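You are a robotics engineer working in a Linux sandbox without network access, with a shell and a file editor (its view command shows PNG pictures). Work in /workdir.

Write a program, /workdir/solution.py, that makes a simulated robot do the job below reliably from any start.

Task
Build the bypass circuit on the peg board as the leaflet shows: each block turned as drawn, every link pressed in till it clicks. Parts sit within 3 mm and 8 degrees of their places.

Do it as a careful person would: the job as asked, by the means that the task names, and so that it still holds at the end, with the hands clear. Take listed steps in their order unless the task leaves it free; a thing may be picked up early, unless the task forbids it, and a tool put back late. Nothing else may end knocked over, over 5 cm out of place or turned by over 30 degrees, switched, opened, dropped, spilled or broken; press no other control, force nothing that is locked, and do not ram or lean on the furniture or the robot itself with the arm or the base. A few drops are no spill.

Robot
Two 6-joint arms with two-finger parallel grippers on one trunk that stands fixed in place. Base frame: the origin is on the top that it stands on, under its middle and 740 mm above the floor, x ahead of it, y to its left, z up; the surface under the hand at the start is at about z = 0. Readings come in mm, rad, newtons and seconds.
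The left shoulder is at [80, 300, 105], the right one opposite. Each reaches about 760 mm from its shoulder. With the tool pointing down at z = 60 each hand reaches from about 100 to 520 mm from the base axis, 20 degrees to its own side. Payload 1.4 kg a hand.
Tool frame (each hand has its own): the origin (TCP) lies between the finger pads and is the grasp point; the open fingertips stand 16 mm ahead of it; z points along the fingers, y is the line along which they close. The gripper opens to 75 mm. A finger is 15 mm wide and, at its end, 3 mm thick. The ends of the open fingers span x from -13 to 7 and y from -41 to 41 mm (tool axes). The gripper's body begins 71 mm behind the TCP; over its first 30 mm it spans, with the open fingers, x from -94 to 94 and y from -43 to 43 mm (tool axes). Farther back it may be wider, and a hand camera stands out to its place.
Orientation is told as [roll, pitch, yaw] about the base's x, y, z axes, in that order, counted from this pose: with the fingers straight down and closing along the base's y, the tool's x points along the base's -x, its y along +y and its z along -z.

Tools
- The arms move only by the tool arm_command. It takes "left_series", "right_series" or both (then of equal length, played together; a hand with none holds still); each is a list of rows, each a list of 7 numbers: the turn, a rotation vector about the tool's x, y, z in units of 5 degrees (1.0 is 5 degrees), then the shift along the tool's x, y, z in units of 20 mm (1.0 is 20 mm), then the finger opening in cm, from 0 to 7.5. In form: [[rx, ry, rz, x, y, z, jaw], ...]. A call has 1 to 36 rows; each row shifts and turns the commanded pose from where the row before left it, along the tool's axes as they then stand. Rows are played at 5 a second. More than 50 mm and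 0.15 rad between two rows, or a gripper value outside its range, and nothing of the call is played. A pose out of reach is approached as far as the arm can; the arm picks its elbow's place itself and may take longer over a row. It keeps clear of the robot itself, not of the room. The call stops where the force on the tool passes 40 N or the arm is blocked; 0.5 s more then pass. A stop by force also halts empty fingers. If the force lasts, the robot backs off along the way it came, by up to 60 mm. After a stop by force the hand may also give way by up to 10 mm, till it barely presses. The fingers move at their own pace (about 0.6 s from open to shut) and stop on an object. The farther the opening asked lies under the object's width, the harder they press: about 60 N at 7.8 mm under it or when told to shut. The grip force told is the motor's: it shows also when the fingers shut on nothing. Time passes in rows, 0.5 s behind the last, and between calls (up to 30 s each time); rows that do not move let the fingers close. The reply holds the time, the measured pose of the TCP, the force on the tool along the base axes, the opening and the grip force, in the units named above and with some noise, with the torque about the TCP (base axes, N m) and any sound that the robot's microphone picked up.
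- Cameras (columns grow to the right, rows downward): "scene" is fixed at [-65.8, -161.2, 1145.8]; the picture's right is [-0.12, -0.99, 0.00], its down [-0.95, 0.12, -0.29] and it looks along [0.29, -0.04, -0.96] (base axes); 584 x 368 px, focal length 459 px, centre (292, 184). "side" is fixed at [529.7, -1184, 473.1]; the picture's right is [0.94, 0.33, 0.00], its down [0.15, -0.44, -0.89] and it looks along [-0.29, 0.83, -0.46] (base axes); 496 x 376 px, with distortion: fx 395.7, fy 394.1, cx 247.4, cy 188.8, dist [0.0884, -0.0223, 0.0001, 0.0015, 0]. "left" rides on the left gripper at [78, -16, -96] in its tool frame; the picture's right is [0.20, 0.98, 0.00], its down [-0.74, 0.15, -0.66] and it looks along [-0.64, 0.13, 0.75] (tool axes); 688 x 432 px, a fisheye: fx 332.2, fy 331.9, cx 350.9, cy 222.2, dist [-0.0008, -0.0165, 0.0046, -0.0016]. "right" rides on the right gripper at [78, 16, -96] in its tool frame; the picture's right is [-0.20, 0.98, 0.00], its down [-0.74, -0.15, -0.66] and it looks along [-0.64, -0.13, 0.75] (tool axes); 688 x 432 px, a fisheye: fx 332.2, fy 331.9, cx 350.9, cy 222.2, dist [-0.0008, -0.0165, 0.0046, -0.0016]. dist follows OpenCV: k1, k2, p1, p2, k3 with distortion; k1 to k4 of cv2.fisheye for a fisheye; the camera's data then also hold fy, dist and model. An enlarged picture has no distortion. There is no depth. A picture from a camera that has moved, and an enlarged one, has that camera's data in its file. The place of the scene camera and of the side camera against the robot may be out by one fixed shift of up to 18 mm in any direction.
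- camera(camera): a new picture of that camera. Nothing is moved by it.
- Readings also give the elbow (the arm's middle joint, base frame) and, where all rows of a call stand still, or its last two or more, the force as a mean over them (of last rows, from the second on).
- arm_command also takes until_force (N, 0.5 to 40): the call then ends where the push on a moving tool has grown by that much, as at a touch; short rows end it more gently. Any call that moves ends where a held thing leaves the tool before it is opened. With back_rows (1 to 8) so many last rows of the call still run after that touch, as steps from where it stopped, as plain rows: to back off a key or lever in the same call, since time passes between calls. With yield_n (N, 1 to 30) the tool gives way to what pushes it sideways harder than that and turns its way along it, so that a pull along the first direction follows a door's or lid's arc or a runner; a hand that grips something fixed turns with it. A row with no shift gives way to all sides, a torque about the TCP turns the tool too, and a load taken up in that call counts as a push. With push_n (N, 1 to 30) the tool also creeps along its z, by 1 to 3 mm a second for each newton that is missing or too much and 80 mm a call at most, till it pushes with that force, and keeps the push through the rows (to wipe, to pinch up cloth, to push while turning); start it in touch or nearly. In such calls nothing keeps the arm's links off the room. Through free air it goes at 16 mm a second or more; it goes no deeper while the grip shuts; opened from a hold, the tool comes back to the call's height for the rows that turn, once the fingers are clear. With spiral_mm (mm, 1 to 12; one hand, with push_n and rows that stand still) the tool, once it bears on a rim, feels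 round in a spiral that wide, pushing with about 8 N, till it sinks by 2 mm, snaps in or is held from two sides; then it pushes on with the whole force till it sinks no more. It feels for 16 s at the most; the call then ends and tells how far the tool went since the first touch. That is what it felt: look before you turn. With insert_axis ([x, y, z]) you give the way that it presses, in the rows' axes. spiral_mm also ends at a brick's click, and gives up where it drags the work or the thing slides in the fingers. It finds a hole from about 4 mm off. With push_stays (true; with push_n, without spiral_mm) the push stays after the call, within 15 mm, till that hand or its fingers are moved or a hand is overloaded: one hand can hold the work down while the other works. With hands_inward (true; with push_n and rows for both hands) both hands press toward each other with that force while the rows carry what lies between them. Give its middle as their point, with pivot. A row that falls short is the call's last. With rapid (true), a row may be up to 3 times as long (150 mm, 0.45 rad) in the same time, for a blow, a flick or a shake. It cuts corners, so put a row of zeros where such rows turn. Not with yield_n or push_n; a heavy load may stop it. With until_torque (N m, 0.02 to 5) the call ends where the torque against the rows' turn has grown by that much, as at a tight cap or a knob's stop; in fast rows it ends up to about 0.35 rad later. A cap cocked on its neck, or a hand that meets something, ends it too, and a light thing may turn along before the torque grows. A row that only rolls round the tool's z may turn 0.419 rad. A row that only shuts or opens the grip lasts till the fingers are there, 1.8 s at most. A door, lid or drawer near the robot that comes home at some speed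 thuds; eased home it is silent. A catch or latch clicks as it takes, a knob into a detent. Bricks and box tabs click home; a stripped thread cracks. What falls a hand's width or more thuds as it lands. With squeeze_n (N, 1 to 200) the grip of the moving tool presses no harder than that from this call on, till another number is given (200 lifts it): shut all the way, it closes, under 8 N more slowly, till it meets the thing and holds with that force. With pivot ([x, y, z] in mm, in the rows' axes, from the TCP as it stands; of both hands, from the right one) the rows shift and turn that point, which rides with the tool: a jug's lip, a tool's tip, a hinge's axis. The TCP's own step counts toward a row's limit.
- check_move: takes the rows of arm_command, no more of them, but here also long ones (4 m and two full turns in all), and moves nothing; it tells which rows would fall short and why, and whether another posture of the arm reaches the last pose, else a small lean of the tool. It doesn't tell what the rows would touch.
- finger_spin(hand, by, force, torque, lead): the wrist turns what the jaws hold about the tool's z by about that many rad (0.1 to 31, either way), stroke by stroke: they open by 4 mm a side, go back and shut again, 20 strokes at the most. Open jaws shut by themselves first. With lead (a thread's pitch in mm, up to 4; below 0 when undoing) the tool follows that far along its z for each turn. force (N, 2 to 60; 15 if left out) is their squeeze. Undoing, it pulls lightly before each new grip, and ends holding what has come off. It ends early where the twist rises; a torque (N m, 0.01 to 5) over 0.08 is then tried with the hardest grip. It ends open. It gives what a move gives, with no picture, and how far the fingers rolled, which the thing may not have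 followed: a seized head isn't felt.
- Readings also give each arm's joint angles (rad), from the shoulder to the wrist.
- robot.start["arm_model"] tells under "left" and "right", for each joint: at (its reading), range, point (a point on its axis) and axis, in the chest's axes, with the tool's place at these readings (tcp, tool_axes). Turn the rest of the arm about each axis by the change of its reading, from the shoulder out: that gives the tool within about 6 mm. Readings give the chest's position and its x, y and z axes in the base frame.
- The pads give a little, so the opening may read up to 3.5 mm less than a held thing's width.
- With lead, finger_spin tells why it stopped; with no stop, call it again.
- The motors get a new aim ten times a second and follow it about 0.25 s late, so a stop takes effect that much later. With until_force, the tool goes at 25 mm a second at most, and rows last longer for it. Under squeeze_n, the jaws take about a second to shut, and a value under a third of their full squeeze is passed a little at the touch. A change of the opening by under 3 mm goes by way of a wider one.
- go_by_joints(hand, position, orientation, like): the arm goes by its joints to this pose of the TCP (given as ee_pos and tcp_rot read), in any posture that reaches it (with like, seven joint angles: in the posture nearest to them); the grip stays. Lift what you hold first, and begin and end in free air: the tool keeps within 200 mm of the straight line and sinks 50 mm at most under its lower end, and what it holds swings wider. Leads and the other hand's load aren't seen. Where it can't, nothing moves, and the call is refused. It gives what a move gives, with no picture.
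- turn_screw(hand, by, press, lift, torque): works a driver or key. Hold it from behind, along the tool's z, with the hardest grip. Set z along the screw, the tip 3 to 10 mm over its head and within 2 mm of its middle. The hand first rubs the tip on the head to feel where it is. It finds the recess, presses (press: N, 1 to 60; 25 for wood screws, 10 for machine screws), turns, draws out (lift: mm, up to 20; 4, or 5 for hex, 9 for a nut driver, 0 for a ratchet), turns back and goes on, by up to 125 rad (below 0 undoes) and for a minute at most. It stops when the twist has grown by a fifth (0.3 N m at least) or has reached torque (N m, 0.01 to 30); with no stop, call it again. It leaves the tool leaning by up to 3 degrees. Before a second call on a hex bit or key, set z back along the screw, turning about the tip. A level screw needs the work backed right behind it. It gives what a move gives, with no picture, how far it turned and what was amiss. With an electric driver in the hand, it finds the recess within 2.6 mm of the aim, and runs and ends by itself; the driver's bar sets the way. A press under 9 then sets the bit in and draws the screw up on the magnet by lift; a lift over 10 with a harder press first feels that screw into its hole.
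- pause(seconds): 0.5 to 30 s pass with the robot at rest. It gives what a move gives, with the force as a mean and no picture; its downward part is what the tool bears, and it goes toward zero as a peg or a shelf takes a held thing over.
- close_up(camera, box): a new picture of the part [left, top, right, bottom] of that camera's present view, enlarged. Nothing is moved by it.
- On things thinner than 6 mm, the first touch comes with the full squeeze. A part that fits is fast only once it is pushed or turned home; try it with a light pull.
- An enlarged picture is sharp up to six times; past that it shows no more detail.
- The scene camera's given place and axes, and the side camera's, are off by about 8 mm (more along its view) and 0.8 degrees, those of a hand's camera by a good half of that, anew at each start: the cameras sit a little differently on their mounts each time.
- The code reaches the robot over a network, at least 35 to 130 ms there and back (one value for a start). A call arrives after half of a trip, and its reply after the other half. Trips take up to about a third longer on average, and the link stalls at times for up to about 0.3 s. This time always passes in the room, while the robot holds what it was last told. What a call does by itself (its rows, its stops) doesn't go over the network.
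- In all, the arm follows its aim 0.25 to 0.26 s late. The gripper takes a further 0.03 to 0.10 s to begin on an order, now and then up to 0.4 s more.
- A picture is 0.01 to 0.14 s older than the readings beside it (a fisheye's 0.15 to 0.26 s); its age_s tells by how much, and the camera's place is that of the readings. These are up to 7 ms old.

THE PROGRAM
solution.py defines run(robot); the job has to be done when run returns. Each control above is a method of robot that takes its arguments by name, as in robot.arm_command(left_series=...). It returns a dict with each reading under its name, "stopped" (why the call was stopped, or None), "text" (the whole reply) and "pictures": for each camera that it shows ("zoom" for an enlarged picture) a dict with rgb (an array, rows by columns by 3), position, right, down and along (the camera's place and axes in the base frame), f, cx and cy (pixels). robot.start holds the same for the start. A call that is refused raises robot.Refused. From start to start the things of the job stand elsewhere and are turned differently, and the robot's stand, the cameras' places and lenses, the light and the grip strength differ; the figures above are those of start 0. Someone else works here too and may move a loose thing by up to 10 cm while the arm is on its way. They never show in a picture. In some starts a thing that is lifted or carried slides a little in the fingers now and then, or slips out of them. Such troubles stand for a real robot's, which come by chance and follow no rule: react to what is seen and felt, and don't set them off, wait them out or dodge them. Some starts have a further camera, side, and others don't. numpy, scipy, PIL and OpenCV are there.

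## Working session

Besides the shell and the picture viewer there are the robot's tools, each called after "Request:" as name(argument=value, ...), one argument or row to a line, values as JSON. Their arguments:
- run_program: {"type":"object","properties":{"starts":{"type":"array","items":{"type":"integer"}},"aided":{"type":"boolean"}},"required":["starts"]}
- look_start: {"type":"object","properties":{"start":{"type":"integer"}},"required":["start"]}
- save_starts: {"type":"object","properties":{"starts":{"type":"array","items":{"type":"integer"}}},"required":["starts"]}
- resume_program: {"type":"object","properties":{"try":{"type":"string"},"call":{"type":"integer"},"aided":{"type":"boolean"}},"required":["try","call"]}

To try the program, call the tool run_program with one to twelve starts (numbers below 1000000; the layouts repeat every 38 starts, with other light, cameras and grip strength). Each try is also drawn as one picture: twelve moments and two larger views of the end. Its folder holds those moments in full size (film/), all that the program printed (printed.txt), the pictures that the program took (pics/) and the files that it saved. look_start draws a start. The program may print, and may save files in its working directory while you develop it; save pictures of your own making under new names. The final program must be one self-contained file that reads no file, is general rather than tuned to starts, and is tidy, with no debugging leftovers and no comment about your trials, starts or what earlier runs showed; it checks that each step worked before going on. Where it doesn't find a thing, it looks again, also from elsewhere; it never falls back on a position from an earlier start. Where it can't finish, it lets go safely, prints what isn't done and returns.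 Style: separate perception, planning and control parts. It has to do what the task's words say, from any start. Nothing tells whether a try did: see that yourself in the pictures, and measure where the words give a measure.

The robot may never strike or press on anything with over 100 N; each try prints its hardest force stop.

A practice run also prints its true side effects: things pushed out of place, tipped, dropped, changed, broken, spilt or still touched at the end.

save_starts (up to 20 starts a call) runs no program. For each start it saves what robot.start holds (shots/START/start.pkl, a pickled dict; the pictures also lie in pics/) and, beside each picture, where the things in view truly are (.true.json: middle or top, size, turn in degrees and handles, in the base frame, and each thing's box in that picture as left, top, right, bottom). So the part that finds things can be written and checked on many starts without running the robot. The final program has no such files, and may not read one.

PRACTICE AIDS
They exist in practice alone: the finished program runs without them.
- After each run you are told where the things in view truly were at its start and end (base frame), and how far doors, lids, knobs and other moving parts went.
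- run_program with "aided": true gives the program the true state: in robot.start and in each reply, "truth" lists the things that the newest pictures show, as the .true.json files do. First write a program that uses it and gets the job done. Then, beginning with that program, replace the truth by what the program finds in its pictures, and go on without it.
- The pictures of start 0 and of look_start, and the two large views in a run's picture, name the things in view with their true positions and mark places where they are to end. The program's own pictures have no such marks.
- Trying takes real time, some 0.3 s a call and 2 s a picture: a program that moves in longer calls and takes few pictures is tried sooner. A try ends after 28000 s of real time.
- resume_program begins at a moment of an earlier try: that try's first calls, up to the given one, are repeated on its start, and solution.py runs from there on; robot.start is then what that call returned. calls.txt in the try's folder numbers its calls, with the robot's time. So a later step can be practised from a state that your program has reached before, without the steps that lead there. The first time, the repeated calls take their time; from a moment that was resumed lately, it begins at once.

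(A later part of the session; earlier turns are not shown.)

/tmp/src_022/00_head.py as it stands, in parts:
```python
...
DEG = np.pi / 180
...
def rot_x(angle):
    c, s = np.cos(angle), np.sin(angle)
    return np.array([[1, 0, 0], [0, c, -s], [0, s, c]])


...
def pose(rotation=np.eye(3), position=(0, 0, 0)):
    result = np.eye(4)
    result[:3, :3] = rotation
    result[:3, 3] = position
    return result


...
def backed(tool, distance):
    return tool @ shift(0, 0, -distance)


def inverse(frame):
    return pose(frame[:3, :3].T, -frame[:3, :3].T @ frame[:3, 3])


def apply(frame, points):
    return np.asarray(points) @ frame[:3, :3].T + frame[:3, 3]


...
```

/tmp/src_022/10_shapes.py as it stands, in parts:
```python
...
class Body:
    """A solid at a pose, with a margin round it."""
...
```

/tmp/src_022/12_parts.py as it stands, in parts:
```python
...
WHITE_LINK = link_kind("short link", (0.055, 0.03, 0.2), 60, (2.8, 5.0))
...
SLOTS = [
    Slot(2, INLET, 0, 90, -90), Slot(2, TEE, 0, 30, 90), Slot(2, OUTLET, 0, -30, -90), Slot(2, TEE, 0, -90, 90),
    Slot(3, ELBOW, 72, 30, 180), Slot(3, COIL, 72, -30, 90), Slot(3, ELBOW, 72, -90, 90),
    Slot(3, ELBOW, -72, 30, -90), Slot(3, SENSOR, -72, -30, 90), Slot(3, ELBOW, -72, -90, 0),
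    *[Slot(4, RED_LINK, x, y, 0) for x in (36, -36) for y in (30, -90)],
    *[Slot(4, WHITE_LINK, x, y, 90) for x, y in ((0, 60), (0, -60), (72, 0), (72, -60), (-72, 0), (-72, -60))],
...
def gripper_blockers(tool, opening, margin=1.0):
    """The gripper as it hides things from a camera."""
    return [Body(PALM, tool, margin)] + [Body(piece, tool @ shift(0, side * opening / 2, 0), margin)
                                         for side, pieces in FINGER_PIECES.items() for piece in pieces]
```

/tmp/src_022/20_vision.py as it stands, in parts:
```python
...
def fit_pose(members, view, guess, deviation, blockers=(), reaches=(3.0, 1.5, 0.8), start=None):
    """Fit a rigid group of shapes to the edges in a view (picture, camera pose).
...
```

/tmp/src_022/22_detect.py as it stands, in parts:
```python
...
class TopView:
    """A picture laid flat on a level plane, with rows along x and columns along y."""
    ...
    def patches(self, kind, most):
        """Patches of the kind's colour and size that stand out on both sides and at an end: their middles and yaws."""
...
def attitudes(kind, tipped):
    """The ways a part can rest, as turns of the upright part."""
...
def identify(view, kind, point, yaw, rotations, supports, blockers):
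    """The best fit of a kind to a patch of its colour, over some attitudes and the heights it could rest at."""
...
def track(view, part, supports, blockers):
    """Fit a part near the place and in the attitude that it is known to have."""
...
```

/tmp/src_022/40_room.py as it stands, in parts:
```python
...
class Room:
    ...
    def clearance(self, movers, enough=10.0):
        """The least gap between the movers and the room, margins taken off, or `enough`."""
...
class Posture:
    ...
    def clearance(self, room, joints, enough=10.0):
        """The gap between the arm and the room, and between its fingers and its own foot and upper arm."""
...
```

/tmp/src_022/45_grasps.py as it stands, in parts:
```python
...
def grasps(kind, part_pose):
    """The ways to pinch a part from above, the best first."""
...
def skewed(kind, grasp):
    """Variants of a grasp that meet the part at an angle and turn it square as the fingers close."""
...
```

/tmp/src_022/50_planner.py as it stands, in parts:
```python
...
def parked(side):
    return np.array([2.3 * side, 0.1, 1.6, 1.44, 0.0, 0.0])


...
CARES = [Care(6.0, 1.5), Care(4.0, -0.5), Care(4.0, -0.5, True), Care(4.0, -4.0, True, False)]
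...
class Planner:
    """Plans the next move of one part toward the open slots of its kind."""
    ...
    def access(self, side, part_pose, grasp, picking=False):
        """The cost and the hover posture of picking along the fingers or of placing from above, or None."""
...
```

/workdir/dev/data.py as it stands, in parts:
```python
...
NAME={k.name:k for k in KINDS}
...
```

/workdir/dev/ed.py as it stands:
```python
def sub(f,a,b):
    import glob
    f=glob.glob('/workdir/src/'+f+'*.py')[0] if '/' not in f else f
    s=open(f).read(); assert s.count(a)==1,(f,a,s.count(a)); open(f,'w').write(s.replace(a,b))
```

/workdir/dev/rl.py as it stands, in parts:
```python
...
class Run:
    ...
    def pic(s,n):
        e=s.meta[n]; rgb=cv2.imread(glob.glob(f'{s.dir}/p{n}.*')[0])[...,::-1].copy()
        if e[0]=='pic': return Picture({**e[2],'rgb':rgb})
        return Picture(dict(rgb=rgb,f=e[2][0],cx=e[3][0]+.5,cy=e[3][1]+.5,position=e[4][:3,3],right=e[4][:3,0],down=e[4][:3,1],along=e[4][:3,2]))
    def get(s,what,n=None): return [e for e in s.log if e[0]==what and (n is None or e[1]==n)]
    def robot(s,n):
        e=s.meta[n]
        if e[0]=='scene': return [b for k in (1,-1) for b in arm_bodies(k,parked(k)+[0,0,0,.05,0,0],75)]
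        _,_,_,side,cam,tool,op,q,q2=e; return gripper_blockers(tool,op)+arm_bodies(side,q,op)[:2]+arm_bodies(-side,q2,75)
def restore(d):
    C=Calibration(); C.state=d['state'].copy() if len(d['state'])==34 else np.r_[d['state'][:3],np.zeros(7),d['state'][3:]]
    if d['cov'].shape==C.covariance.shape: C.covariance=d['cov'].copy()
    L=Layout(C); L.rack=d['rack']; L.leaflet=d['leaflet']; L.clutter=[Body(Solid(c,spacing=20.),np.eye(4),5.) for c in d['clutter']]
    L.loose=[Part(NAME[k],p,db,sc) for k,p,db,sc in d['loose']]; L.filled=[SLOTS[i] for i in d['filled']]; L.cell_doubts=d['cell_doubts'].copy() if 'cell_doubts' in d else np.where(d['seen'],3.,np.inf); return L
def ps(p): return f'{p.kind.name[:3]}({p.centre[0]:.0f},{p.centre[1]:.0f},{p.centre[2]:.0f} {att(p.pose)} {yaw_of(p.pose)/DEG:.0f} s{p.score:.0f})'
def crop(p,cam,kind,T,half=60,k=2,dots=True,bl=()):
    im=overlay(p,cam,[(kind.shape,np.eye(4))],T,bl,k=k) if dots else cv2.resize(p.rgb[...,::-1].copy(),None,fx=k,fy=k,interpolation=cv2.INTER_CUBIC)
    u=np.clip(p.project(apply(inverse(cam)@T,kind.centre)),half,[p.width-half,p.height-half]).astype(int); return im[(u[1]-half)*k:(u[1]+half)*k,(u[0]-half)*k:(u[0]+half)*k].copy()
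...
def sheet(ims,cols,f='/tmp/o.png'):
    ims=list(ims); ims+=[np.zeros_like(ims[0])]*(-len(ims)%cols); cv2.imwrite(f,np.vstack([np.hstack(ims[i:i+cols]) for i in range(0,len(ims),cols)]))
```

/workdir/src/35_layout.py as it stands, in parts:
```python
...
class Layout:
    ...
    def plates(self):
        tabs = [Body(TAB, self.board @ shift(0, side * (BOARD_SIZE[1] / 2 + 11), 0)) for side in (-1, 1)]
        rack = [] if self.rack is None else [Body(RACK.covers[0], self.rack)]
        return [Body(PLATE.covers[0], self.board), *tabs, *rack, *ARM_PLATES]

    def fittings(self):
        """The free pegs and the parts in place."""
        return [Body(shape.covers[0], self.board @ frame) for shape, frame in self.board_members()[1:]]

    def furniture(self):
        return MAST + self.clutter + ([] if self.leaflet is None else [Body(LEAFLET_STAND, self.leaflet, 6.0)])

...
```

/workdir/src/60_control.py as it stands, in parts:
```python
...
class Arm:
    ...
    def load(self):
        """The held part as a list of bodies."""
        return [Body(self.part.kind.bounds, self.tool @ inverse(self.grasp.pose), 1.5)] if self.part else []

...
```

```bash
cd /workdir/dev; export OMP_NUM_THREADS=1; cat > /tmp/e2.py <<'EOF'
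import sys; sys.path.insert(0,'/workdir/dev')
from ed import sub
sub('40','''FINGER_BODIES = {''','''HAND_SPHERES = np.array([(79, -8, -133, 63), (-12, 35, -26, 66), (-41, -7, -105, 114), (-6, -31, -13, 60)])
TRUNK_RODS = np.array([(55, 220, 44, 0, 160, 0, 0), (0, 0, 0, 0, 0, 41, 14), (0, 0, 90, -210, 0, 490, -16)])
FINGER_BODIES = {''')
sub('40','''class Room:
''','''def trunk_leeway(side, tool):
    """About how much nearer the robot would let a hand come to the arms' feet and the mast.

    The robot's own check is mimicked by spheres (centre, radius) on the hand and rods (start, run, radius).
    """
    centres = apply(tool, HAND_SPHERES[:, :3] * (1, side, 1))
    centres[:, 1] = np.abs(centres[:, 1])
    offsets, runs = centres[:, None] - TRUNK_RODS[:, :3], TRUNK_RODS[:, 3:6]
    offsets -= np.clip((offsets * runs).sum(-1) / (runs * runs).sum(-1), 0, 1)[..., None] * runs
    return (np.linalg.norm(offsets, axis=-1) - HAND_SPHERES[:, 3:] - TRUNK_RODS[:, 6]).min()


class Room:
''')
EOF
python3 /tmp/e2.py; cat > /tmp/d4.py <<'EOF'
import sys; sys.path.insert(0,'/workdir/dev')
from rl import *
np.set_printoptions(precision=0,suppress=True,linewidth=200)
D=[d for d in pickle.load(open('/workdir/runs/024_start12/chk.pkl','rb')) if 'row 1' not in d[5] and 'other' not in d[5][:100]]
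ok=np.array(['every row' in d[5] for d in D]); g=np.array([trunk_leeway(d[0],d[3]) for d in D])
for lo,hi in zip((-99,-20,-12,-6,0,6,12,20),(-20,-12,-6,0,6,12,20,999)): m=(g>=lo)&(g<hi); print(lo,hi,m.sum(),'%.2f'%ok[m].mean())
r=Run('023_start12'); L=restore(r.get('before')[-1][5]); part=L.loose[0]; print(ps(part))
for ci,care in enumerate(CARES):
    pl=Planner(L,part,[s for s in SLOTS if s not in L.filled],{s:parked(s) for s in (1,-1)},care); out=[]
    op=grasps(part.kind,part.pose)
    if care.skews: op=[v for q in op for v in skewed(part.kind,q)]
    for q in op:
        for s in (1,-1):
            if pl.access(s,part.pose,q,True):
                T=part.pose@q.entry; out.append((round(min(trunk_leeway(s,T),trunk_leeway(s,backed(T,35)))),s,q.axis,round(q.cost,1),round(np.degrees(np.arccos(-T[2,2])))))
    print(ci,len(out),[tuple(map(float,o)) for o in sorted(out)[::-1][:10]])
EOF
python3 /tmp/d4.py
```

```text
-99 -20 125 0.01
-20 -12 64 0.02
-12 -6 59 0.07
-6 0 91 0.37
0 6 98 0.65
6 12 95 0.82
12 20 117 0.97
20 999 483 0.99
sho(121,-218,13 up 117 s140)
0 49 [(22.0, 1.0, 0.0, 5.2, 26.0), (22.0, 1.0, 0.0, 3.2, 26.0), (19.0, 1.0, 0.0, 3.7, 26.0), (19.0, 1.0, 0.0, 1.7, 26.0), (17.0, 1.0, 0.0, 8.8, 46.0), (17.0, 1.0, 0.0, 6.8, 46.0), (17.0, -1.0, 0.0, 5.2, 26.0), (17.0, -1.0, 0.0, 3.2, 26.0), (16.0, 1.0, 0.0, 5.2, 26.0), (16.0, 1.0, 0.0, 3.2, 26.0)]
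1 49 [(22.0, 1.0, 0.0, 5.2, 26.0), (22.0, 1.0, 0.0, 3.2, 26.0), (19.0, 1.0, 0.0, 3.7, 26.0), (19.0, 1.0, 0.0, 1.7, 26.0), (17.0, 1.0, 0.0, 8.8, 46.0), (17.0, 1.0, 0.0, 6.8, 46.0), (17.0, -1.0, 0.0, 5.2, 26.0), (17.0, -1.0, 0.0, 3.2, 26.0), (16.0, 1.0, 0.0, 5.2, 26.0), (16.0, 1.0, 0.0, 3.2, 26.0)]
2 246 [(18.0, -1.0, 1.0, 10.2, 33.0), (17.0, -1.0, 1.0, 8.2, 33.0), (15.0, -1.0, 1.0, 9.0, 25.0), (13.0, -1.0, 1.0, 7.0, 25.0), (12.0, -1.0, 1.0, 8.7, 33.0), (11.0, -1.0, 1.0, 6.7, 33.0), (7.0, 1.0, 1.0, 8.5, 20.0), (6.0, 1.0, 1.0, 6.5, 20.0), (5.0, -1.0, 1.0, 10.2, 33.0), (4.0, -1.0, 1.0, 8.2, 33.0)]
3 263 [(18.0, -1.0, 1.0, 10.2, 33.0), (17.0, -1.0, 1.0, 8.2, 33.0), (15.0, -1.0, 1.0, 9.0, 25.0), (13.0, -1.0, 1.0, 7.0, 25.0), (12.0, -1.0, 1.0, 8.7, 33.0), (11.0, -1.0, 1.0, 6.7, 33.0), (7.0, 1.0, 1.0, 8.5, 20.0), (6.0, 1.0, 1.0, 6.5, 20.0), (5.0, -1.0, 1.0, 10.2, 33.0), (4.0, -1.0, 1.0, 8.2, 33.0)]
```

```bash
cd /workdir; grep -B14 -A7 "RECOVER neither" runs/023_start13/out.txt | cut -c1-150 | head -50; for s in 13 12; do grep -B5 -A6 "LOSE \(coi\|sen\)" runs/023_start$s/out.txt | cut -c1-170; done; grep -B7 -A9 "RECOVER the short link \(slipped\|at\)" runs/023_start19/out.txt | cut -c1-170
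```

```text
 706 1100   load p705 10.7 new [-0.1 -0.6  0.1  1.6 -0.  -0.9]
 707 1105  SEAT short link at (0, -60) on the board real 1306
 712 1108   load p711 10.7 m [ 0.   0.  -0.   0.  -0.1 -0. ]
 712 1108   board p711 0.83 2338 [-0.1  0.2  0.2  0.3  0.   0.4] doubt [0.1 0.  0.  0.2 0.2 0.2]
 715 1112   push from [ 0.3 -0.2 12.3] [0.1 0.1 0.2] [ 0.  0. 13.  0.  0.]
 718 1116   pushed True [-0.3 -0.1 -1.1] 2.1/0.7/-0N 0.2/0.5/3N -1.1/0.2/8N [0. 0. 0. 0. 1.]
 723 1123   board p723 0.82 2592 [ 0.   0.1  0.  -0.5 -0.6  0.6] doubt [0.1 0.  0.  0.2 0.2 0.1]
 723 1123  plan 0s 2 ('R', 'sho(151,-329,13 up 67 s214)', 'axis', 1, 'g5.5 c6.5 care2')
 726 1129   parts p726 1s sho(151,-329,13 up 68 s174)
 726 1129  plan 0s 1 ('R', 'sho(151,-329,13 up 68 s174)', 'axis', 1, 'g4.0 c4.8 care2')
 729 1133   parts p729 1s sho(151,-329,13 up 68 s171)
 729 1133  plan 0s 1 ('R', 'sho(151,-329,13 up 68 s171)', 'axis', 1, 'g5.5 c6.3 care2')
 732 1137   parts p732 1s sho(151,-329,13 up 68 s182)
 732 1137  plan 0s 1 ('L', 'sho(151,-329,13 up 68 s182)', 'axis', 1, 'g6.8 c19.3 care1')
 732 1137  RECOVER neither hand is sure of the short link [(55.5, array([-109.7,  488.2,  156.4])), (74.7, array([ 164.5, -338.4,   60. ]))]
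 734 1140  plan 0s 2 ('L', 'sho(151,-329,13 up 68 s182)', 'axis', 1, 'g6.8 c22.3 care1')
 742 1170   parts p742 0s sho(156,-330,14 up 68 s164)
 742 1170  plan 0s 1 ('R', 'sho(156,-330,14 up 68 s164)', 'axis', 0, 'g5.2 c17.5 care1')
 750 1199   parts p750 0s sho(151,-329,13 up 68 s202)
 750 1199  plan 0s 1 ('R', 'sho(151,-329,13 up 68 s202)', 'axis', 1, 'g5.5 c6.8 care2')
 753 1204   parts p753 1s sho(151,-330,14 up 68 s157)
 753 1204  plan 0s 1 ('L', 'sho(151,-330,14 up 68 s157)', 'axis', 1, 'g5.3 c20.9 care1')
 753 1204  RECOVER neither hand is sure of the short link [(55.5, array([-109.1,  488.7,  157.1])), (74.7, array([ 169.4, -336.3,   58.1]))]
 755 1206  plan 0s 2 ('L', 'sho(151,-330,14 up 68 s157)', 'axis', 1, 'g5.3 c23.9 care1')
 763 1236   parts p763 0s sho(155,-331,12 up 68 s176)
 763 1236  plan 0s 1 ('L', 'sho(155,-331,12 up 68 s176)', 'axis', 1, 'g6.8 c21.1 care1')
 768 1244   grip off [-0.1 -0.1  0.2 -0.3 -0.2  0.9]
 773 1248   load p772 10.7 new [-0.1  0.1 -0.5 -3.2  0.6  1.4]
 774 1250  SETDOWN [ 210. -310.    0.] up
 777 1251   load p776 10.7 m [ 0.  0.  0.  0.  0. -0.]
 229  412   pushed True [0.7 0.5 0.4] 5.9/1.1/-0N 2.5/0.7/0N 0.4/0.8/1N 
 234  418   board p234 0.88 1031 [-0.   0.   0.  -1.   0.2 -0.3] doubt [0.1 0.1 0.1 0.4 0.4 0.4]
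 234  418  plan 0s 5 ('R', 'coi(287,-81,8 up 34 s226)', 'axis', 1, 'g0.0 c1.2 care0')
 237  424   forget coi(287,-81,8 up 34 s226)
 237  424   parts p237 2s elb(204,-34,8 up 40 s237)
 237  424  LOSE coi(287,-81,8 up 34 s226)
 237  424   forget coi(287,-81,8 up 34 s226)
 237  424  RECOVER the coil block isn't where it was [(55.5, array([-109.6,  487.3,  155.7])), (75.1, array([282.5, -81.2,  59.2]))]
 239  428  INSPECT [286.8 -80.8   8.4]
 242  430   parts p242 2s coi(319,2,8 up 18 s253) sen(444,4,8 up 178 s220) elb(203,-34,9 up 40 s217)
 242  430  plan 0s 5 ('R', 'elb(203,-34,9 up 40 s217)', 'axis', 1, 'g0.0 c0.4 care0')
 245  436   parts p245 2s elb(204,-33,8 up 40 s225)
 338  611   pushed True [-0.6  1.  -0. ] 4.8/1.3/0N 1.8/1.3/-0N -0.0/1.2/10N 
 343  616   board p343 0.77 2207 [ 0.   0.1 -0.   0.8  0.2 -0. ] doubt [0.1 0.1 0.1 0.4 0.5 0.3]
 343  616  plan 0s 3 ('L', 'sen(410,149,7 up -1 s221)', 'axis', 1, 'g0.5 c2.1 care0')
 349  639   forget sen(410,149,7 up -1 s221)
 349  639   parts p349 1s sen(388,91,8 up -0 s285) elb(487,85,7 up 111 s68)
 349  639  LOSE sen(410,149,7 up -1 s221)
 349  639   forget sen(410,149,7 up -1 s221)
 349  639  RECOVER the sensor block isn't where it was [(75.0, array([401. , 154.1,  48.8])), (75.0, array([-108.9, -486.7,  157.9]))]
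 351  642  INSPECT [410.4 149.2   7.2]
 354  645   parts p354 2s sen(387,91,7 up -1 s279) elb(484,84,7 up 112 s152) elb(263,276,8 up -172 s140)
 357  652   parts p357 2s elb(485,83,7 up 111 s160) sen(387,89,8 up -1 s160)
 357  652  plan 0s 3 ('L', 'sen(387,89,8 up -1 s160)', 'axis', 0, 'g0.0 c1.2 care0')
 553  871   board p553 0.79 2769 [-0.2 -0.1 -0.  -0.2 -1.4  0.5] doubt [0.1 0.1 0.1 0.3 0.4 0.3]
 553  871  plan 1s 8 ('R', 'sho(505,-300,12 up 93 s177)', 'axis', 1, 'g0.5 c1.8 care0')
 556  878   parts p556 1s sho(504,-299,12 up 94 s167) sho(477,-221,13 up 143 s127)
 556  878  plan 0s 1 ('R', 'sho(504,-299,12 up 94 s167)', 'axis', 1, 'g0.5 c1.2 care0')
 561  885   grip off [ 0.   0.  -0.1  0.2  0.  -0.2]
 566  889   load p565 11.0 new [ 0.3 -0.3  0.4  2.4  0.1  0.6]
 567  892    ! stopped in row 7 (right hand): the held thing left the tool  None [[-2.7, -1.2, 0.2]]
 567  892  RECOVER the short link slipped in the right hand [(55.5, array([-109. ,  488.7,  157.8])), (0.0, array([ 479. , -248.1,   76.8]))]
 570  895  LOSE sho(479,-251,62 up 93 s167)
 570  895   forget sho(479,-251,62 up 93 s167)
 570  895  INSPECT [ 479.4 -250.5   62. ]
 573  898   parts p573 2s sho(519,-280,6 lie 97 s201) sho(478,-222,12 up 142 s143)
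 573  898  plan 0s 8 ('R', 'sho(226,-389,25 up 32 s169)', 'axis', 1, 'g0.5 c1.7 care0')
 576  904   parts p576 1s sho(164,-325,13 up -2 s164) sho(223,-391,23 up 31 s137)
 576  904  plan 0s 1 ('R', 'sho(223,-391,23 up 31 s137)', 'axis', 1, 'g0.5 c1.0 care0')
 581  912   grip off [-0.   0.5  0.1  0.7 -0.9  0.2]
 586  916   load p585 10.6 new [-0.7  2.4 -0.1 -3.2  0.2  3.5]
 587  919    ! stopped in row 10 (right hand): the held thing left the tool  None [[0.3, 0.3, -0.7]]
 587  919  RECOVER the short link slipped in the right hand [(55.5, array([-109.1,  488.7,  157.9])), (0.0, array([ 298.4, -289.5,   79.6]))]
 590  922  LOSE sho(299,-288,61 up 57 s137)
 590  922   forget sho(299,-288,61 up 57 s137)
 590  922  INSPECT [ 298.8 -287.9   60.5]
 593  925   parts p593 2s lon(148,-188,11 up 63 s201)
 596  931   parts p596 1s sho(226,-358,18 lie 132 s168) sho(165,-326,12 up -2 s165)
 596  931  plan 0s 8 ('R', 'lon(148,-188,11 up 63 s201)', 'axis', 1, 'g0.5 c1.5 care0')
 599  938   parts p599 1s lon(147,-189,15 up 62 s172) lon(106,-91,13 up 134 s147)
 599  938  plan 0s 1 ('L', 'lon(147,-189,15 up 62 s172)', 'axis', 1, 'g0.5 c2.1 care0')
 607  971   parts p607 1s lon(107,-92,13 up 135 s149) lon(150,-189,15 up 63 s124)
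--
 848 1330   load p847 9.9 m [ 0. -0.  0. -0.  0.  0.]
 848 1330   board p847 0.89 2527 [ 0.1 -0.2  0.  -0.   0.1 -0.1] doubt [0.1 0.1 0.  0.2 0.3 0.2]
 852 1334   push from [-0.2  0.2  9.5] [ 0.2 -0.1 -0.2] [ 2. -2. 17.  0. 89.]
 860 1344   pushed False [ 0.4 -1.2 -6.2] 6.3/0.9/-0N 4.5/1.0/0N 0.9/0.4/0N -2.0/0.5/1N -3.3/0.4/2N -4.3/0.3/10N -5.1/0.6/10N -6.2/1.3/14N [ 3. -3.  4.  0. 90.]
 863 1345   load p862 9.9 m [-0.3 -3.2 -0.6  1.  -0.3  1.2]
 863 1345   board p862 0.89 2005 [ 0.2  0.3 -0.3  0.3 -0.9 -1.7] doubt [0.1 0.1 0.  0.2 0.3 0.2]
 863 1345    touch h-12.9
 864 1348  RECOVER the short link at (72, -60) on the board didn't go in [(74.9, array([-110. ,  486.8,  157. ])), (9.9, array([ 436.4, -117.8,   79.1]))]
 869 1350   load p868 9.9 m [0. 0. 0. 0. 0. 0.]
 871 1359  SETDOWN [ 210. -110.    0.] up
 874 1360   load p873 9.9 m [ 0. -0.  0.  0. -0.  0.]
 880 1369  CHECKALL
 883 1372   board p883 0.82 3152 [-0.1  0.  -0.1  0.4 -0.7 -0. ] doubt [0.1 0.1 0.1 0.3 0.3 0.2]
 883 1372  INSPECT [ 434.9 -114.6   23. ]
 886 1375   parts p886 1s
 890 1385   parts p890 1s
 890 1385  plan 0s 2 ('R', 'sho(210,-110,12 up 120 s138)', 'axis', 1, 'g0.5 c2.1 care0')
```

```bash
cd /workdir; awk '$1>=800 && $1<=935' runs/023_start19/out.txt | grep -v " board p" | cut -c1-170
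```

```text
 800 1246   grip off [ 0.3  0.2 -0.2  0.7 -1.6  0.4]
 809 1264   load p808 10.6 new [-0.1 -0.3  0.1 -0.3 -0.   0.7]
 810 1269  SEAT short link at (0, -60) on the board real 1497
 815 1273   load p814 10.6 m [ 0.  0.  0. -0. -0.  0.]
 817 1275   push from [-0.5 -0.2 11.8] [ 0.1 -0.1 -0.1] [ 0.  0. 12.  0.  2.]
 820 1280   pushed True [-0.5 -0.1 -0.2] 4.1/0.6/-0N 1.5/0.6/1N -0.1/0.6/3N [0. 0. 0. 0. 1.]
 825 1285  plan 0s 2 ('R', 'sho(226,-358,18 lie 132 s168)', 'axis', 2, 'g0.0 c10.8 care0')
 832 1310   parts p832 1s sho(164,-326,13 up -2 s199) sho(224,-359,15 up 133 s138)
 832 1310  plan 0s 1 ('R', 'sho(224,-359,15 up 133 s138)', 'axis', 1, 'g2.0 c4.0 care0')
 837 1317   grip off [ 0.1  0.  -0.1  0.  -1.   1. ]
 842 1321   load p841 10.3 new [ 0.6  1.5 -0.1 -2.6 -0.5  1.2]
 843 1326  SEAT short link at (72, -60) on the board real 1566
 848 1330   load p847 9.9 m [ 0. -0.  0. -0.  0.  0.]
 852 1334   push from [-0.2  0.2  9.5] [ 0.2 -0.1 -0.2] [ 2. -2. 17.  0. 89.]
 860 1344   pushed False [ 0.4 -1.2 -6.2] 6.3/0.9/-0N 4.5/1.0/0N 0.9/0.4/0N -2.0/0.5/1N -3.3/0.4/2N -4.3/0.3/10N -5.1/0.6/10N -6.2/1.3/14N [ 3. -3.  4.  0. 90.]
 863 1345   load p862 9.9 m [-0.3 -3.2 -0.6  1.  -0.3  1.2]
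 863 1345    touch h-12.9
 864 1348  RECOVER the short link at (72, -60) on the board didn't go in [(74.9, array([-110. ,  486.8,  157. ])), (9.9, array([ 436.4, -117.8,   79.1]))]
 869 1350   load p868 9.9 m [0. 0. 0. 0. 0. 0.]
 871 1359  SETDOWN [ 210. -110.    0.] up
 874 1360   load p873 9.9 m [ 0. -0.  0.  0. -0.  0.]
 880 1369  CHECKALL
 883 1372  INSPECT [ 434.9 -114.6   23. ]
 886 1375   parts p886 1s
 890 1385   parts p890 1s
 890 1385  plan 0s 2 ('R', 'sho(210,-110,12 up 120 s138)', 'axis', 1, 'g0.5 c2.1 care0')
 893 1392   parts p893 1s sho(209,-108,6 lie 120 s157)
 893 1392  plan 0s 1 ('R', 'sho(209,-108,6 lie 120 s157)', 'axis', 2, 'g0.0 c8.4 care0')
 896 1396   parts p896 0s sho(209,-107,6 lie 120 s143)
 896 1396  plan 0s 1 ('R', 'sho(209,-107,6 lie 120 s143)', 'axis', 2, 'g0.0 c8.3 care0')
 901 1403   grip off [-0.1 -0.2 -0.2 -0.7 -0.9  0.3]
 906 1407   load p905 9.9 new [ 0.2  1.  -0.2  0.2  0.2 -0.8]
 906 1407  HANDOVER [260.   0. 140.]
 910 1411   load p909 9.9 m [ 0. -0. -0.  0.  0. -0.]
 916 1424   offered p915 [ 0.6 -0.5  0.2]
 921 1431   grip off [ 0.  -0.2  0.  -0.7  0.2 -0.3]
 930 1452   load p929 44.8 new [-0.2  4.7  0.1 -2.6  0.1  2.5]
 931 1458  SETDOWN [210. -10.   0.] up
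 934 1460   load p933 44.8 m [-0. -0.  0. -0.  0. -0.]
```

```bash
cd /workdir/dev; export OMP_NUM_THREADS=1; cat > /tmp/d5.py <<'EOF'
import sys; sys.path.insert(0,'/workdir/dev')
from rl import *
r=Run('023_start19'); ims=[]
e=r.get('parts',832)[0]; k,T=e[3][1]; ims.append(cv2.resize(crop(r.pic(832),e[2],NAME[k],T,70,3,False),(340,340))); ims.append(cv2.resize(crop(r.pic(832),e[2],NAME[k],T,70,3),(340,340)))
for n in (842,906,809,930):
    ims.append(cv2.resize(r.pic(n).rgb[...,::-1].copy(),(340,340),interpolation=cv2.INTER_AREA))
sheet(ims,3)
EOF
python3 /tmp/d5.py; cat loads.py; grep -n "close_shapes" -B3 -A14 ../src/12_parts.py | head -90
```

```text
from rl import *
BOARD={'021_start9':(360,-250),'021_start17':(360,50),'021_start3':(360,150),'021_start11':(360,-250)}
def cases(kind='short link'):
    out=[]
    for name,B in BOARD.items():
        r=Run(name); TR={e[1]:e[2] for e in r.get('truth')}; BF={e[1]:e for e in r.get('board')}; cur=None
        for e in r.get('load'):
            n=e[1]; m=r.meta[n]
            if not e[6]: cur=dict(name=name[9:],n=n,kind=NAME[e[3]],wide=(r.pic(n),e[2]),close=(r.pic(n+1),e[2]),tool=m[5],op=m[6],prior=inverse(m[5])@e[5],got=inverse(m[5])@e[4],ref=None) if e[3]==kind else None
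            elif cur and cur['ref'] is None and n in BF:
                t=[t for t in TR[n] if t['name']==kind and t['centre'][2]>38]
                cur['ref']=(inverse(BF[n][3])@m[5],np.array(t[0]['centre'])-[*B,0] if t else None,t[0]['tilt'] if t else None); cur['later']=((r.pic(n),e[2]),(r.pic(n+1),e[2]),m[5]); out.append(cur)
    return out
def err(c,held):
    T=c['ref'][0]@held; d=apply(T,[0,0,9])-c['ref'][1]; ax=c['ref'][0][:3,0]*[1,1,0]; ax=unit(ax); return np.array([d@ax,d@np.cross([0,0,1],ax),d[2],np.degrees(np.arccos(T[2,2]))-c['ref'][2]])
if __name__=='__main__':
    C=cases(); print(len(C))
    for key in('prior','got'):
        E=np.array([err(c,c[key]) for c in C]); print(key,E.mean(0),E.std(0),np.abs(E).max(0))
    for corners,fil,cre in (((2.8,5),1.1,True),((2.8,5),1.1,False),((2.8,5),.7,True),((2.8,5.5),.8,False),((2.5,5),.7,False),((3,5),1.0,False)):
        S=[Shape([rounded_box(46,12,7,18,c,fil,spacing=.7,creases=cre)]) for c in (corners,corners[::-1])]; E=[];sup=[]
        for c in C:
            fing=gripper_blockers(c['tool'],c['op'],.7)
            f=max((fit_pose([(s,c['prior'])],c['close'],c['tool'],np.array([.8*DEG,1.2*DEG,.8*DEG,2.5,.5,2.5]),fing,(3,1.5,.8,.6,.4)) for s in S),key=lambda f:f.score)
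            E.append(err(c,inverse(c['tool'])@f.pose@c['prior'])); sup.append(f.support)
        E=np.array(E); print(corners,fil,cre,'%.2f'%np.mean(sup),E.mean(0),E.std(0),np.abs(E).max(0))
46-    size: np.ndarray
47-    period: float             # the turn about z after which it looks the same
48-    is_link: bool
49:    close_shapes: list        # true enough for an enlarged picture, one for each way round that shows there
50-
51-    def __post_init__(self):
52-        self.bounds = standing_box(self.size, spacing=6.0)
53-        self.berth = standing_box(self.size + (26, 26, 10), spacing=10.0)   # the room that seating it takes
54-
55-    @property
56-    def centre(self):
57-        """The middle of its body."""
58-        return np.array([0, 0, (self.size[2] + self.is_link * PIN_LENGTH) / 2])
59-
60-
61-def block_kind(name, colour, period, image):
62-    body = rounded_box(BLOCK_WIDTH, BLOCK_WIDTH, 0, BLOCK_HEIGHT, (0.6, 0.6), 0.5, creases=False)
63-    size = np.array([BLOCK_WIDTH, BLOCK_WIDTH, BLOCK_HEIGHT])
--
73-           for radius, z in ((1.1, 0), (PIN_RADIUS, 1.6), (PIN_RADIUS, PIN_LENGTH))]
74-    pins = [Solid(np.add(pin, (x, 0, 0)), spacing=1.0, creases=False) for x in (-span / 2, span / 2)]
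75-    cover = box([-size[0] / 2, -LINK_WIDTH / 2, PIN_LENGTH], [size[0] / 2, LINK_WIDTH / 2, size[2]])
76:    close_shapes = [Shape([rounded_box(size[0], LINK_WIDTH, PIN_LENGTH, LINK_HEIGHT, ends, 0.55, spacing=0.7), *pins])
77-                    for ends in sorted({corners, corners[::-1]})]
78:    return Kind(name, Shape([body, *pins], covers=[cover]), colour, size, np.pi, True, close_shapes)
79-
80-
81-EAST, NORTH, WEST, SOUTH, MIDDLE = (PORT, 0), (0, PORT), (-PORT, 0), (0, -PORT), (0, 0)
82-WELL_PRINT = block_print([EAST], [((-7.2, 0), 9.2)], [(MIDDLE, EAST)])
83-COIL_STRIPS = [(WEST, (-3.9, 0)), ((-5, 0), (-5, 15.4)), ((-5, 14.3), (0, 14.3)), ((0, 15.4), (0, -15.4)),
84-               ((0, -14.3), (5, -14.3)), ((5, -15.4), (5, 0)), ((3.9, 0), EAST)]
85-
86-INLET = block_kind("inlet block", (-0.47, 0.65, -0.6), 2 * np.pi, WELL_PRINT)
87-OUTLET = block_kind("outlet block", (0.38, 0.72, -0.48), 2 * np.pi, WELL_PRINT)
88-TEE = block_kind("tee block", (0.24, -1.25, -0.42), 2 * np.pi,
89-                 block_print([EAST, NORTH, SOUTH], strips=[(MIDDLE, EAST), (NORTH, SOUTH)]))
90-ELBOW = block_kind("elbow block", (0.68, -0.78, -0.52), 2 * np.pi,
91-                   block_print([EAST, NORTH], strips=[(MIDDLE, EAST), (MIDDLE, NORTH)]))
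92-COIL = block_kind("coil block", (-0.72, -0.45, -0.73), np.pi, block_print([EAST, WEST], strips=COIL_STRIPS, width=2.2))
```

View /tmp/o.png

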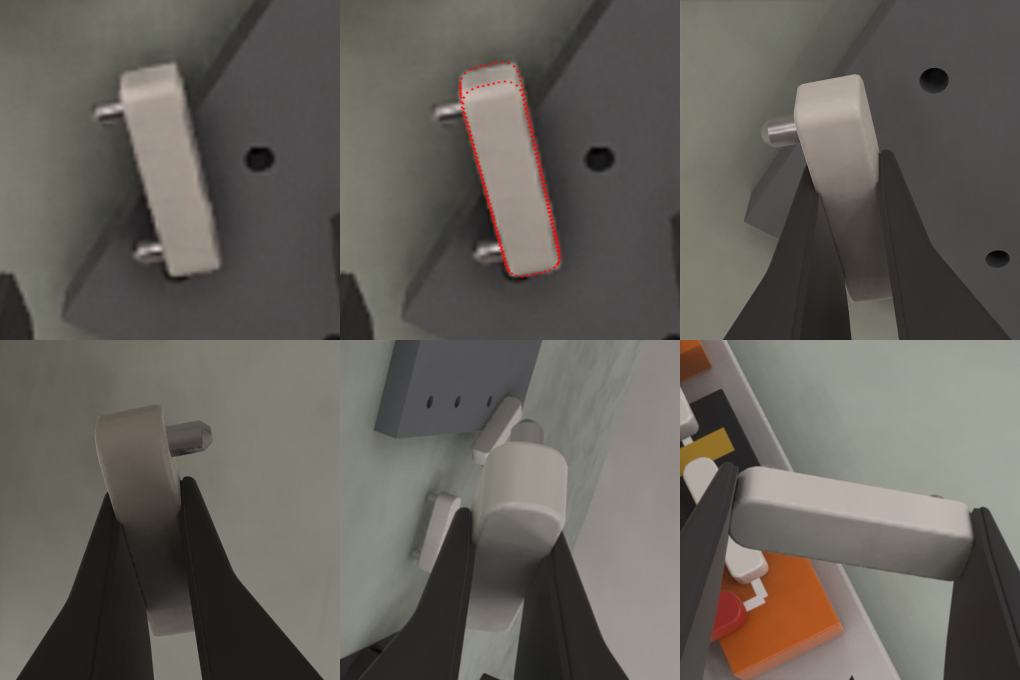

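```bash
cd /workdir/dev; export OMP_NUM_THREADS=1; cat > /tmp/d6.py <<'EOF'
import sys; sys.path.insert(0,'/workdir/dev')
from rl import *
np.set_printoptions(precision=1,suppress=True,linewidth=200)
r=Run('023_start19'); n=832
e=r.get('before',n)[0]; L=restore(e[5]); view=(r.pic(n),e[2]); robot=r.robot(n); screens=robot+L.furniture()+L.fittings(); sup=L.plates()+L.fittings(); k=WHITE_LINK
part=[p for p in L.loose if p.pose[2,2]<.5][0]; G=Room(sup)
def show(t,f): print(t,'%.2f %.2f %.0f n%d'%(f.support,f.firmness,f.score,f.count),apply(f.pose,k.centre),f.pose[2,:3],'ground %.1f'%G.clearance([Body(k.shape.covers[0],f.pose)]))
print(ps(part),part.pose[2,:3]); show('track',track(view,part,sup,screens+L.plates()))
top=TopView(view,e[3],e[4],16.,screens)
for p,yaw in top.patches(k,3):
    if np.linalg.norm(p-part.centre)<30:
        for rot in attitudes(k,False)+attitudes(k,True): show('id',identify(view,k,p,yaw,[rot],sup,screens+L.plates()))
print([t for t in r.get('truth',n)[0][2] if np.linalg.norm(t['centre']-part.centre)<30],L.rack[:2,3])
EOF
python3 /tmp/d6.py; cat > inhand.py <<'EOF'
from rl import *
np.set_printoptions(precision=0,suppress=True,linewidth=200)
def cases(pat):
    for d in sorted(glob.glob(f'/workdir/runs/{pat}*')):
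        if not os.path.exists(d+'/log.pkl'): continue
        r=Run(d[14:])
        for e in r.get('load'):
            k=NAME[e[3]]; n=e[1]; m=r.meta[n]
            if k.is_link and not e[6]: yield d[14:],n,k,(r.pic(n),e[2]),(r.pic(n+1),e[2]),m[5],m[6],inverse(m[5])@e[4],inverse(m[5])@e[5]
import os
if __name__=='__main__':
  for name,n,k,wide,close,tool,op,held,prior in cases('02[1-3]'):
    fing=gripper_blockers(tool,op,.7); S=[]
    for q in range(4):
        h=held@pose(rot_x(q*np.pi/2),k.centre-rot_x(q*np.pi/2)@k.centre)
        f=max((fit_pose([(s,h)],close,tool,np.array([.8*DEG,4*DEG,.8*DEG,4,.5,4]),fing,(1.5,.8,.6,.4,.3,.3)) for s in k.close_shapes),key=lambda f:f.score); S.append((f.score,f.support*100))
    S=np.array(S); m=S[1:,0].max()-S[0,0]
    if m>-15: print(name,n,k.name[:3],'axis',np.abs(held[1,:3]).argmax(),op,'pins to',-held[:3,2]*10,S[:,0],S[:,1],round(m))
EOF
time python3 inhand.py
```

```text
sho(226,-358,18 lie 132 s168) [ 0.  1. -0.]
track 0.78 0.65 138 n267 [ 223.4 -357.    19.9] [ 0.1  1.  -0. ] ground 0.2
id 0.90 0.79 138 n185 [ 224.4 -359.    15. ] [-0.   0.1  1. ] ground -3.0
id 0.74 0.64 109 n265 [ 224.1 -358.3   17.1] [ 0.  1. -0.] ground -1.5
id 0.75 0.65 98 n219 [ 225.  -360.    13.2] [-0.  -0.1 -1. ] ground -4.8
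id 0.76 0.54 116 n266 [ 223.4 -357.    19.9] [ 0.1 -1.   0. ] ground -0.0
[{'name': 'short link', 'centre': [223.0, -358.0, 18.0], 'size': [46.0, 12.0, 18.0], 'yaw': -46.0, 'tilt': 90, 'foot_top_z': [12.0, 24.0]}] [ 329.9 -324.3]
021_start11 564 sho axis 1 10.7 pins to [-3.  0. 10.] [95. 97. 53. 78.] [90. 73. 68. 69.] 2
021_start11 721 sho axis 1 11.1 pins to [-2.  0. 10.] [71. 48. 34. 65.] [82. 61. 62. 65.] -7
021_start11 782 sho axis 1 10.7 pins to [ 6. -0.  8.] [73. 47. 35. 61.] [86. 68. 66. 76.] -12
021_start17 235 lon axis 0 56.8 pins to [ 0.  0. 10.] [199. 200. 158. 176.] [92. 90. 80. 83.] 1
021_start17 564 sho axis 1 10.9 pins to [-3.  0. 10.] [73. 22. 67. 15.] [85. 58. 72. 56.] -6
021_start17 629 lon axis 1 10.9 pins to [ 3.  0. 10.] [142. 138. 109. 145.] [92. 78. 78. 79.] 2
021_start17 757 sho axis 1 10.9 pins to [-0.  0. 10.] [ 99.  99.  72. 104.] [91. 73. 74. 74.] 5
021_start17 913 sho axis 1 10.9 pins to [ 3. -0. 10.] [96. 82. 51. 83.] [89. 69. 67. 70.] -13
021_start9 393 lon axis 1 11.0 pins to [ 0.  0. 10.] [123. 109.  82. 107.] [89. 74. 72. 73.] -13
021_start9 422 sho axis 1 11.0 pins to [-2.  0. 10.] [96. 72. 59. 83.] [88. 74. 68. 77.] -13
021_start9 526 lon axis 1 11.0 pins to [-0.  0. 10.] [103. 109.  67. 101.] [84. 73. 68. 71.] 6
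021_start9 691 sho axis 1 10.8 pins to [ 2.  0. 10.] [ 97.  83.  57. 104.] [84. 68. 67. 73.] 7
021_start9 1055 lon axis 0 56.9 pins to [10. -0. -0.] [193. 149. 204. 184.] [87. 79. 91. 87.] 11
022_start10 645 sho axis 1 11.2 pins to [ 3. -0. 10.] [ 92.  87.  55. 104.] [86. 70. 68. 73.] 12
022_start14 236 lon axis 0 56.8 pins to [ 0.  0. 10.] [199. 176. 163. 191.] [92. 84. 80. 88.] -8
022_start14 477 sho axis 1 11.1 pins to [-2.  0. 10.] [100.  64.  69.  94.] [90. 65. 72. 73.] -6
022_start14 507 sho axis 1 11.2 pins to [-3. -0. 10.] [ 75. 107.  45. 114.] [82. 75. 65. 77.] 39
022_start14 600 sho axis 1 11.1 pins to [-2.  0. 10.] [90. 38. 59. 77.] [88. 65. 70. 77.] -13
022_start14 795 lon axis 1 11.1 pins to [  0.   0. -10.] [152. 134. 138. 129.] [88. 77. 91. 76.] -13
022_start14 928 sho axis 1 11.1 pins to [ 0.  0. 10.] [ 90. 119.  68. 100.] [91. 79. 74. 73.] 29
022_start14 957 sho axis 1 11.1 pins to [ 2. -0. 10.] [ 92.  85.  53. 102.] [86. 72. 67. 76.] 10
022_start8 67 sho axis 1 11.0 pins to [ 1.  0. 10.] [106. 118.  80.  97.] [93. 76. 76. 72.] 12
022_start8 263 sho axis 2 11.0 pins to [  0. -10.   0.] [127.  74. 136.  43.] [81. 85. 84. 67.] 9
022_start8 286 sho axis 0 45.0 pins to [ 1. -0. 10.] [163. 165. 134. 122.] [91. 92. 81. 79.] 2
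022_start8 624 sho axis 1 10.8 pins to [-2. -0. 10.] [100. 102.  72. 108.] [92. 75. 74. 76.] 8
022_start8 846 sho axis 0 44.8 pins to [10.  0.  0.] [131. 116. 122.  78.] [80. 81. 81. 68.] -8
023_start13 641 sho axis 1 11.1 pins to [5. 0. 9.] [103.  89.  59. 104.] [90. 74. 69. 77.] 1
023_start15 614 sho axis 1 11.0 pins to [-2.  0. 10.] [100.  69.  64.  90.] [91. 67. 71. 71.] -9
023_start15 681 sho axis 0 44.8 pins to [10.  0. -3.] [179. 114. 170. 155.] [92. 76. 96. 89.] -9
023_start15 814 lon axis 0 57.0 pins to [ -1.  -0. -10.] [187. 141. 176. 168.] [84. 77. 86. 84.] -11
023_start19 783 sho axis 0 44.8 pins to [10. -0. -3.] [152.  94. 151. 132.] [85. 72. 91. 83.] -1
023_start19 841 sho axis 1 10.3 pins to [ 0. -0. 10.] [ 54. 132.  15.  87.] [73. 94. 55. 80.] 79
real	0m16.413s
user	0m16.041s
sys	0m0.336s
```

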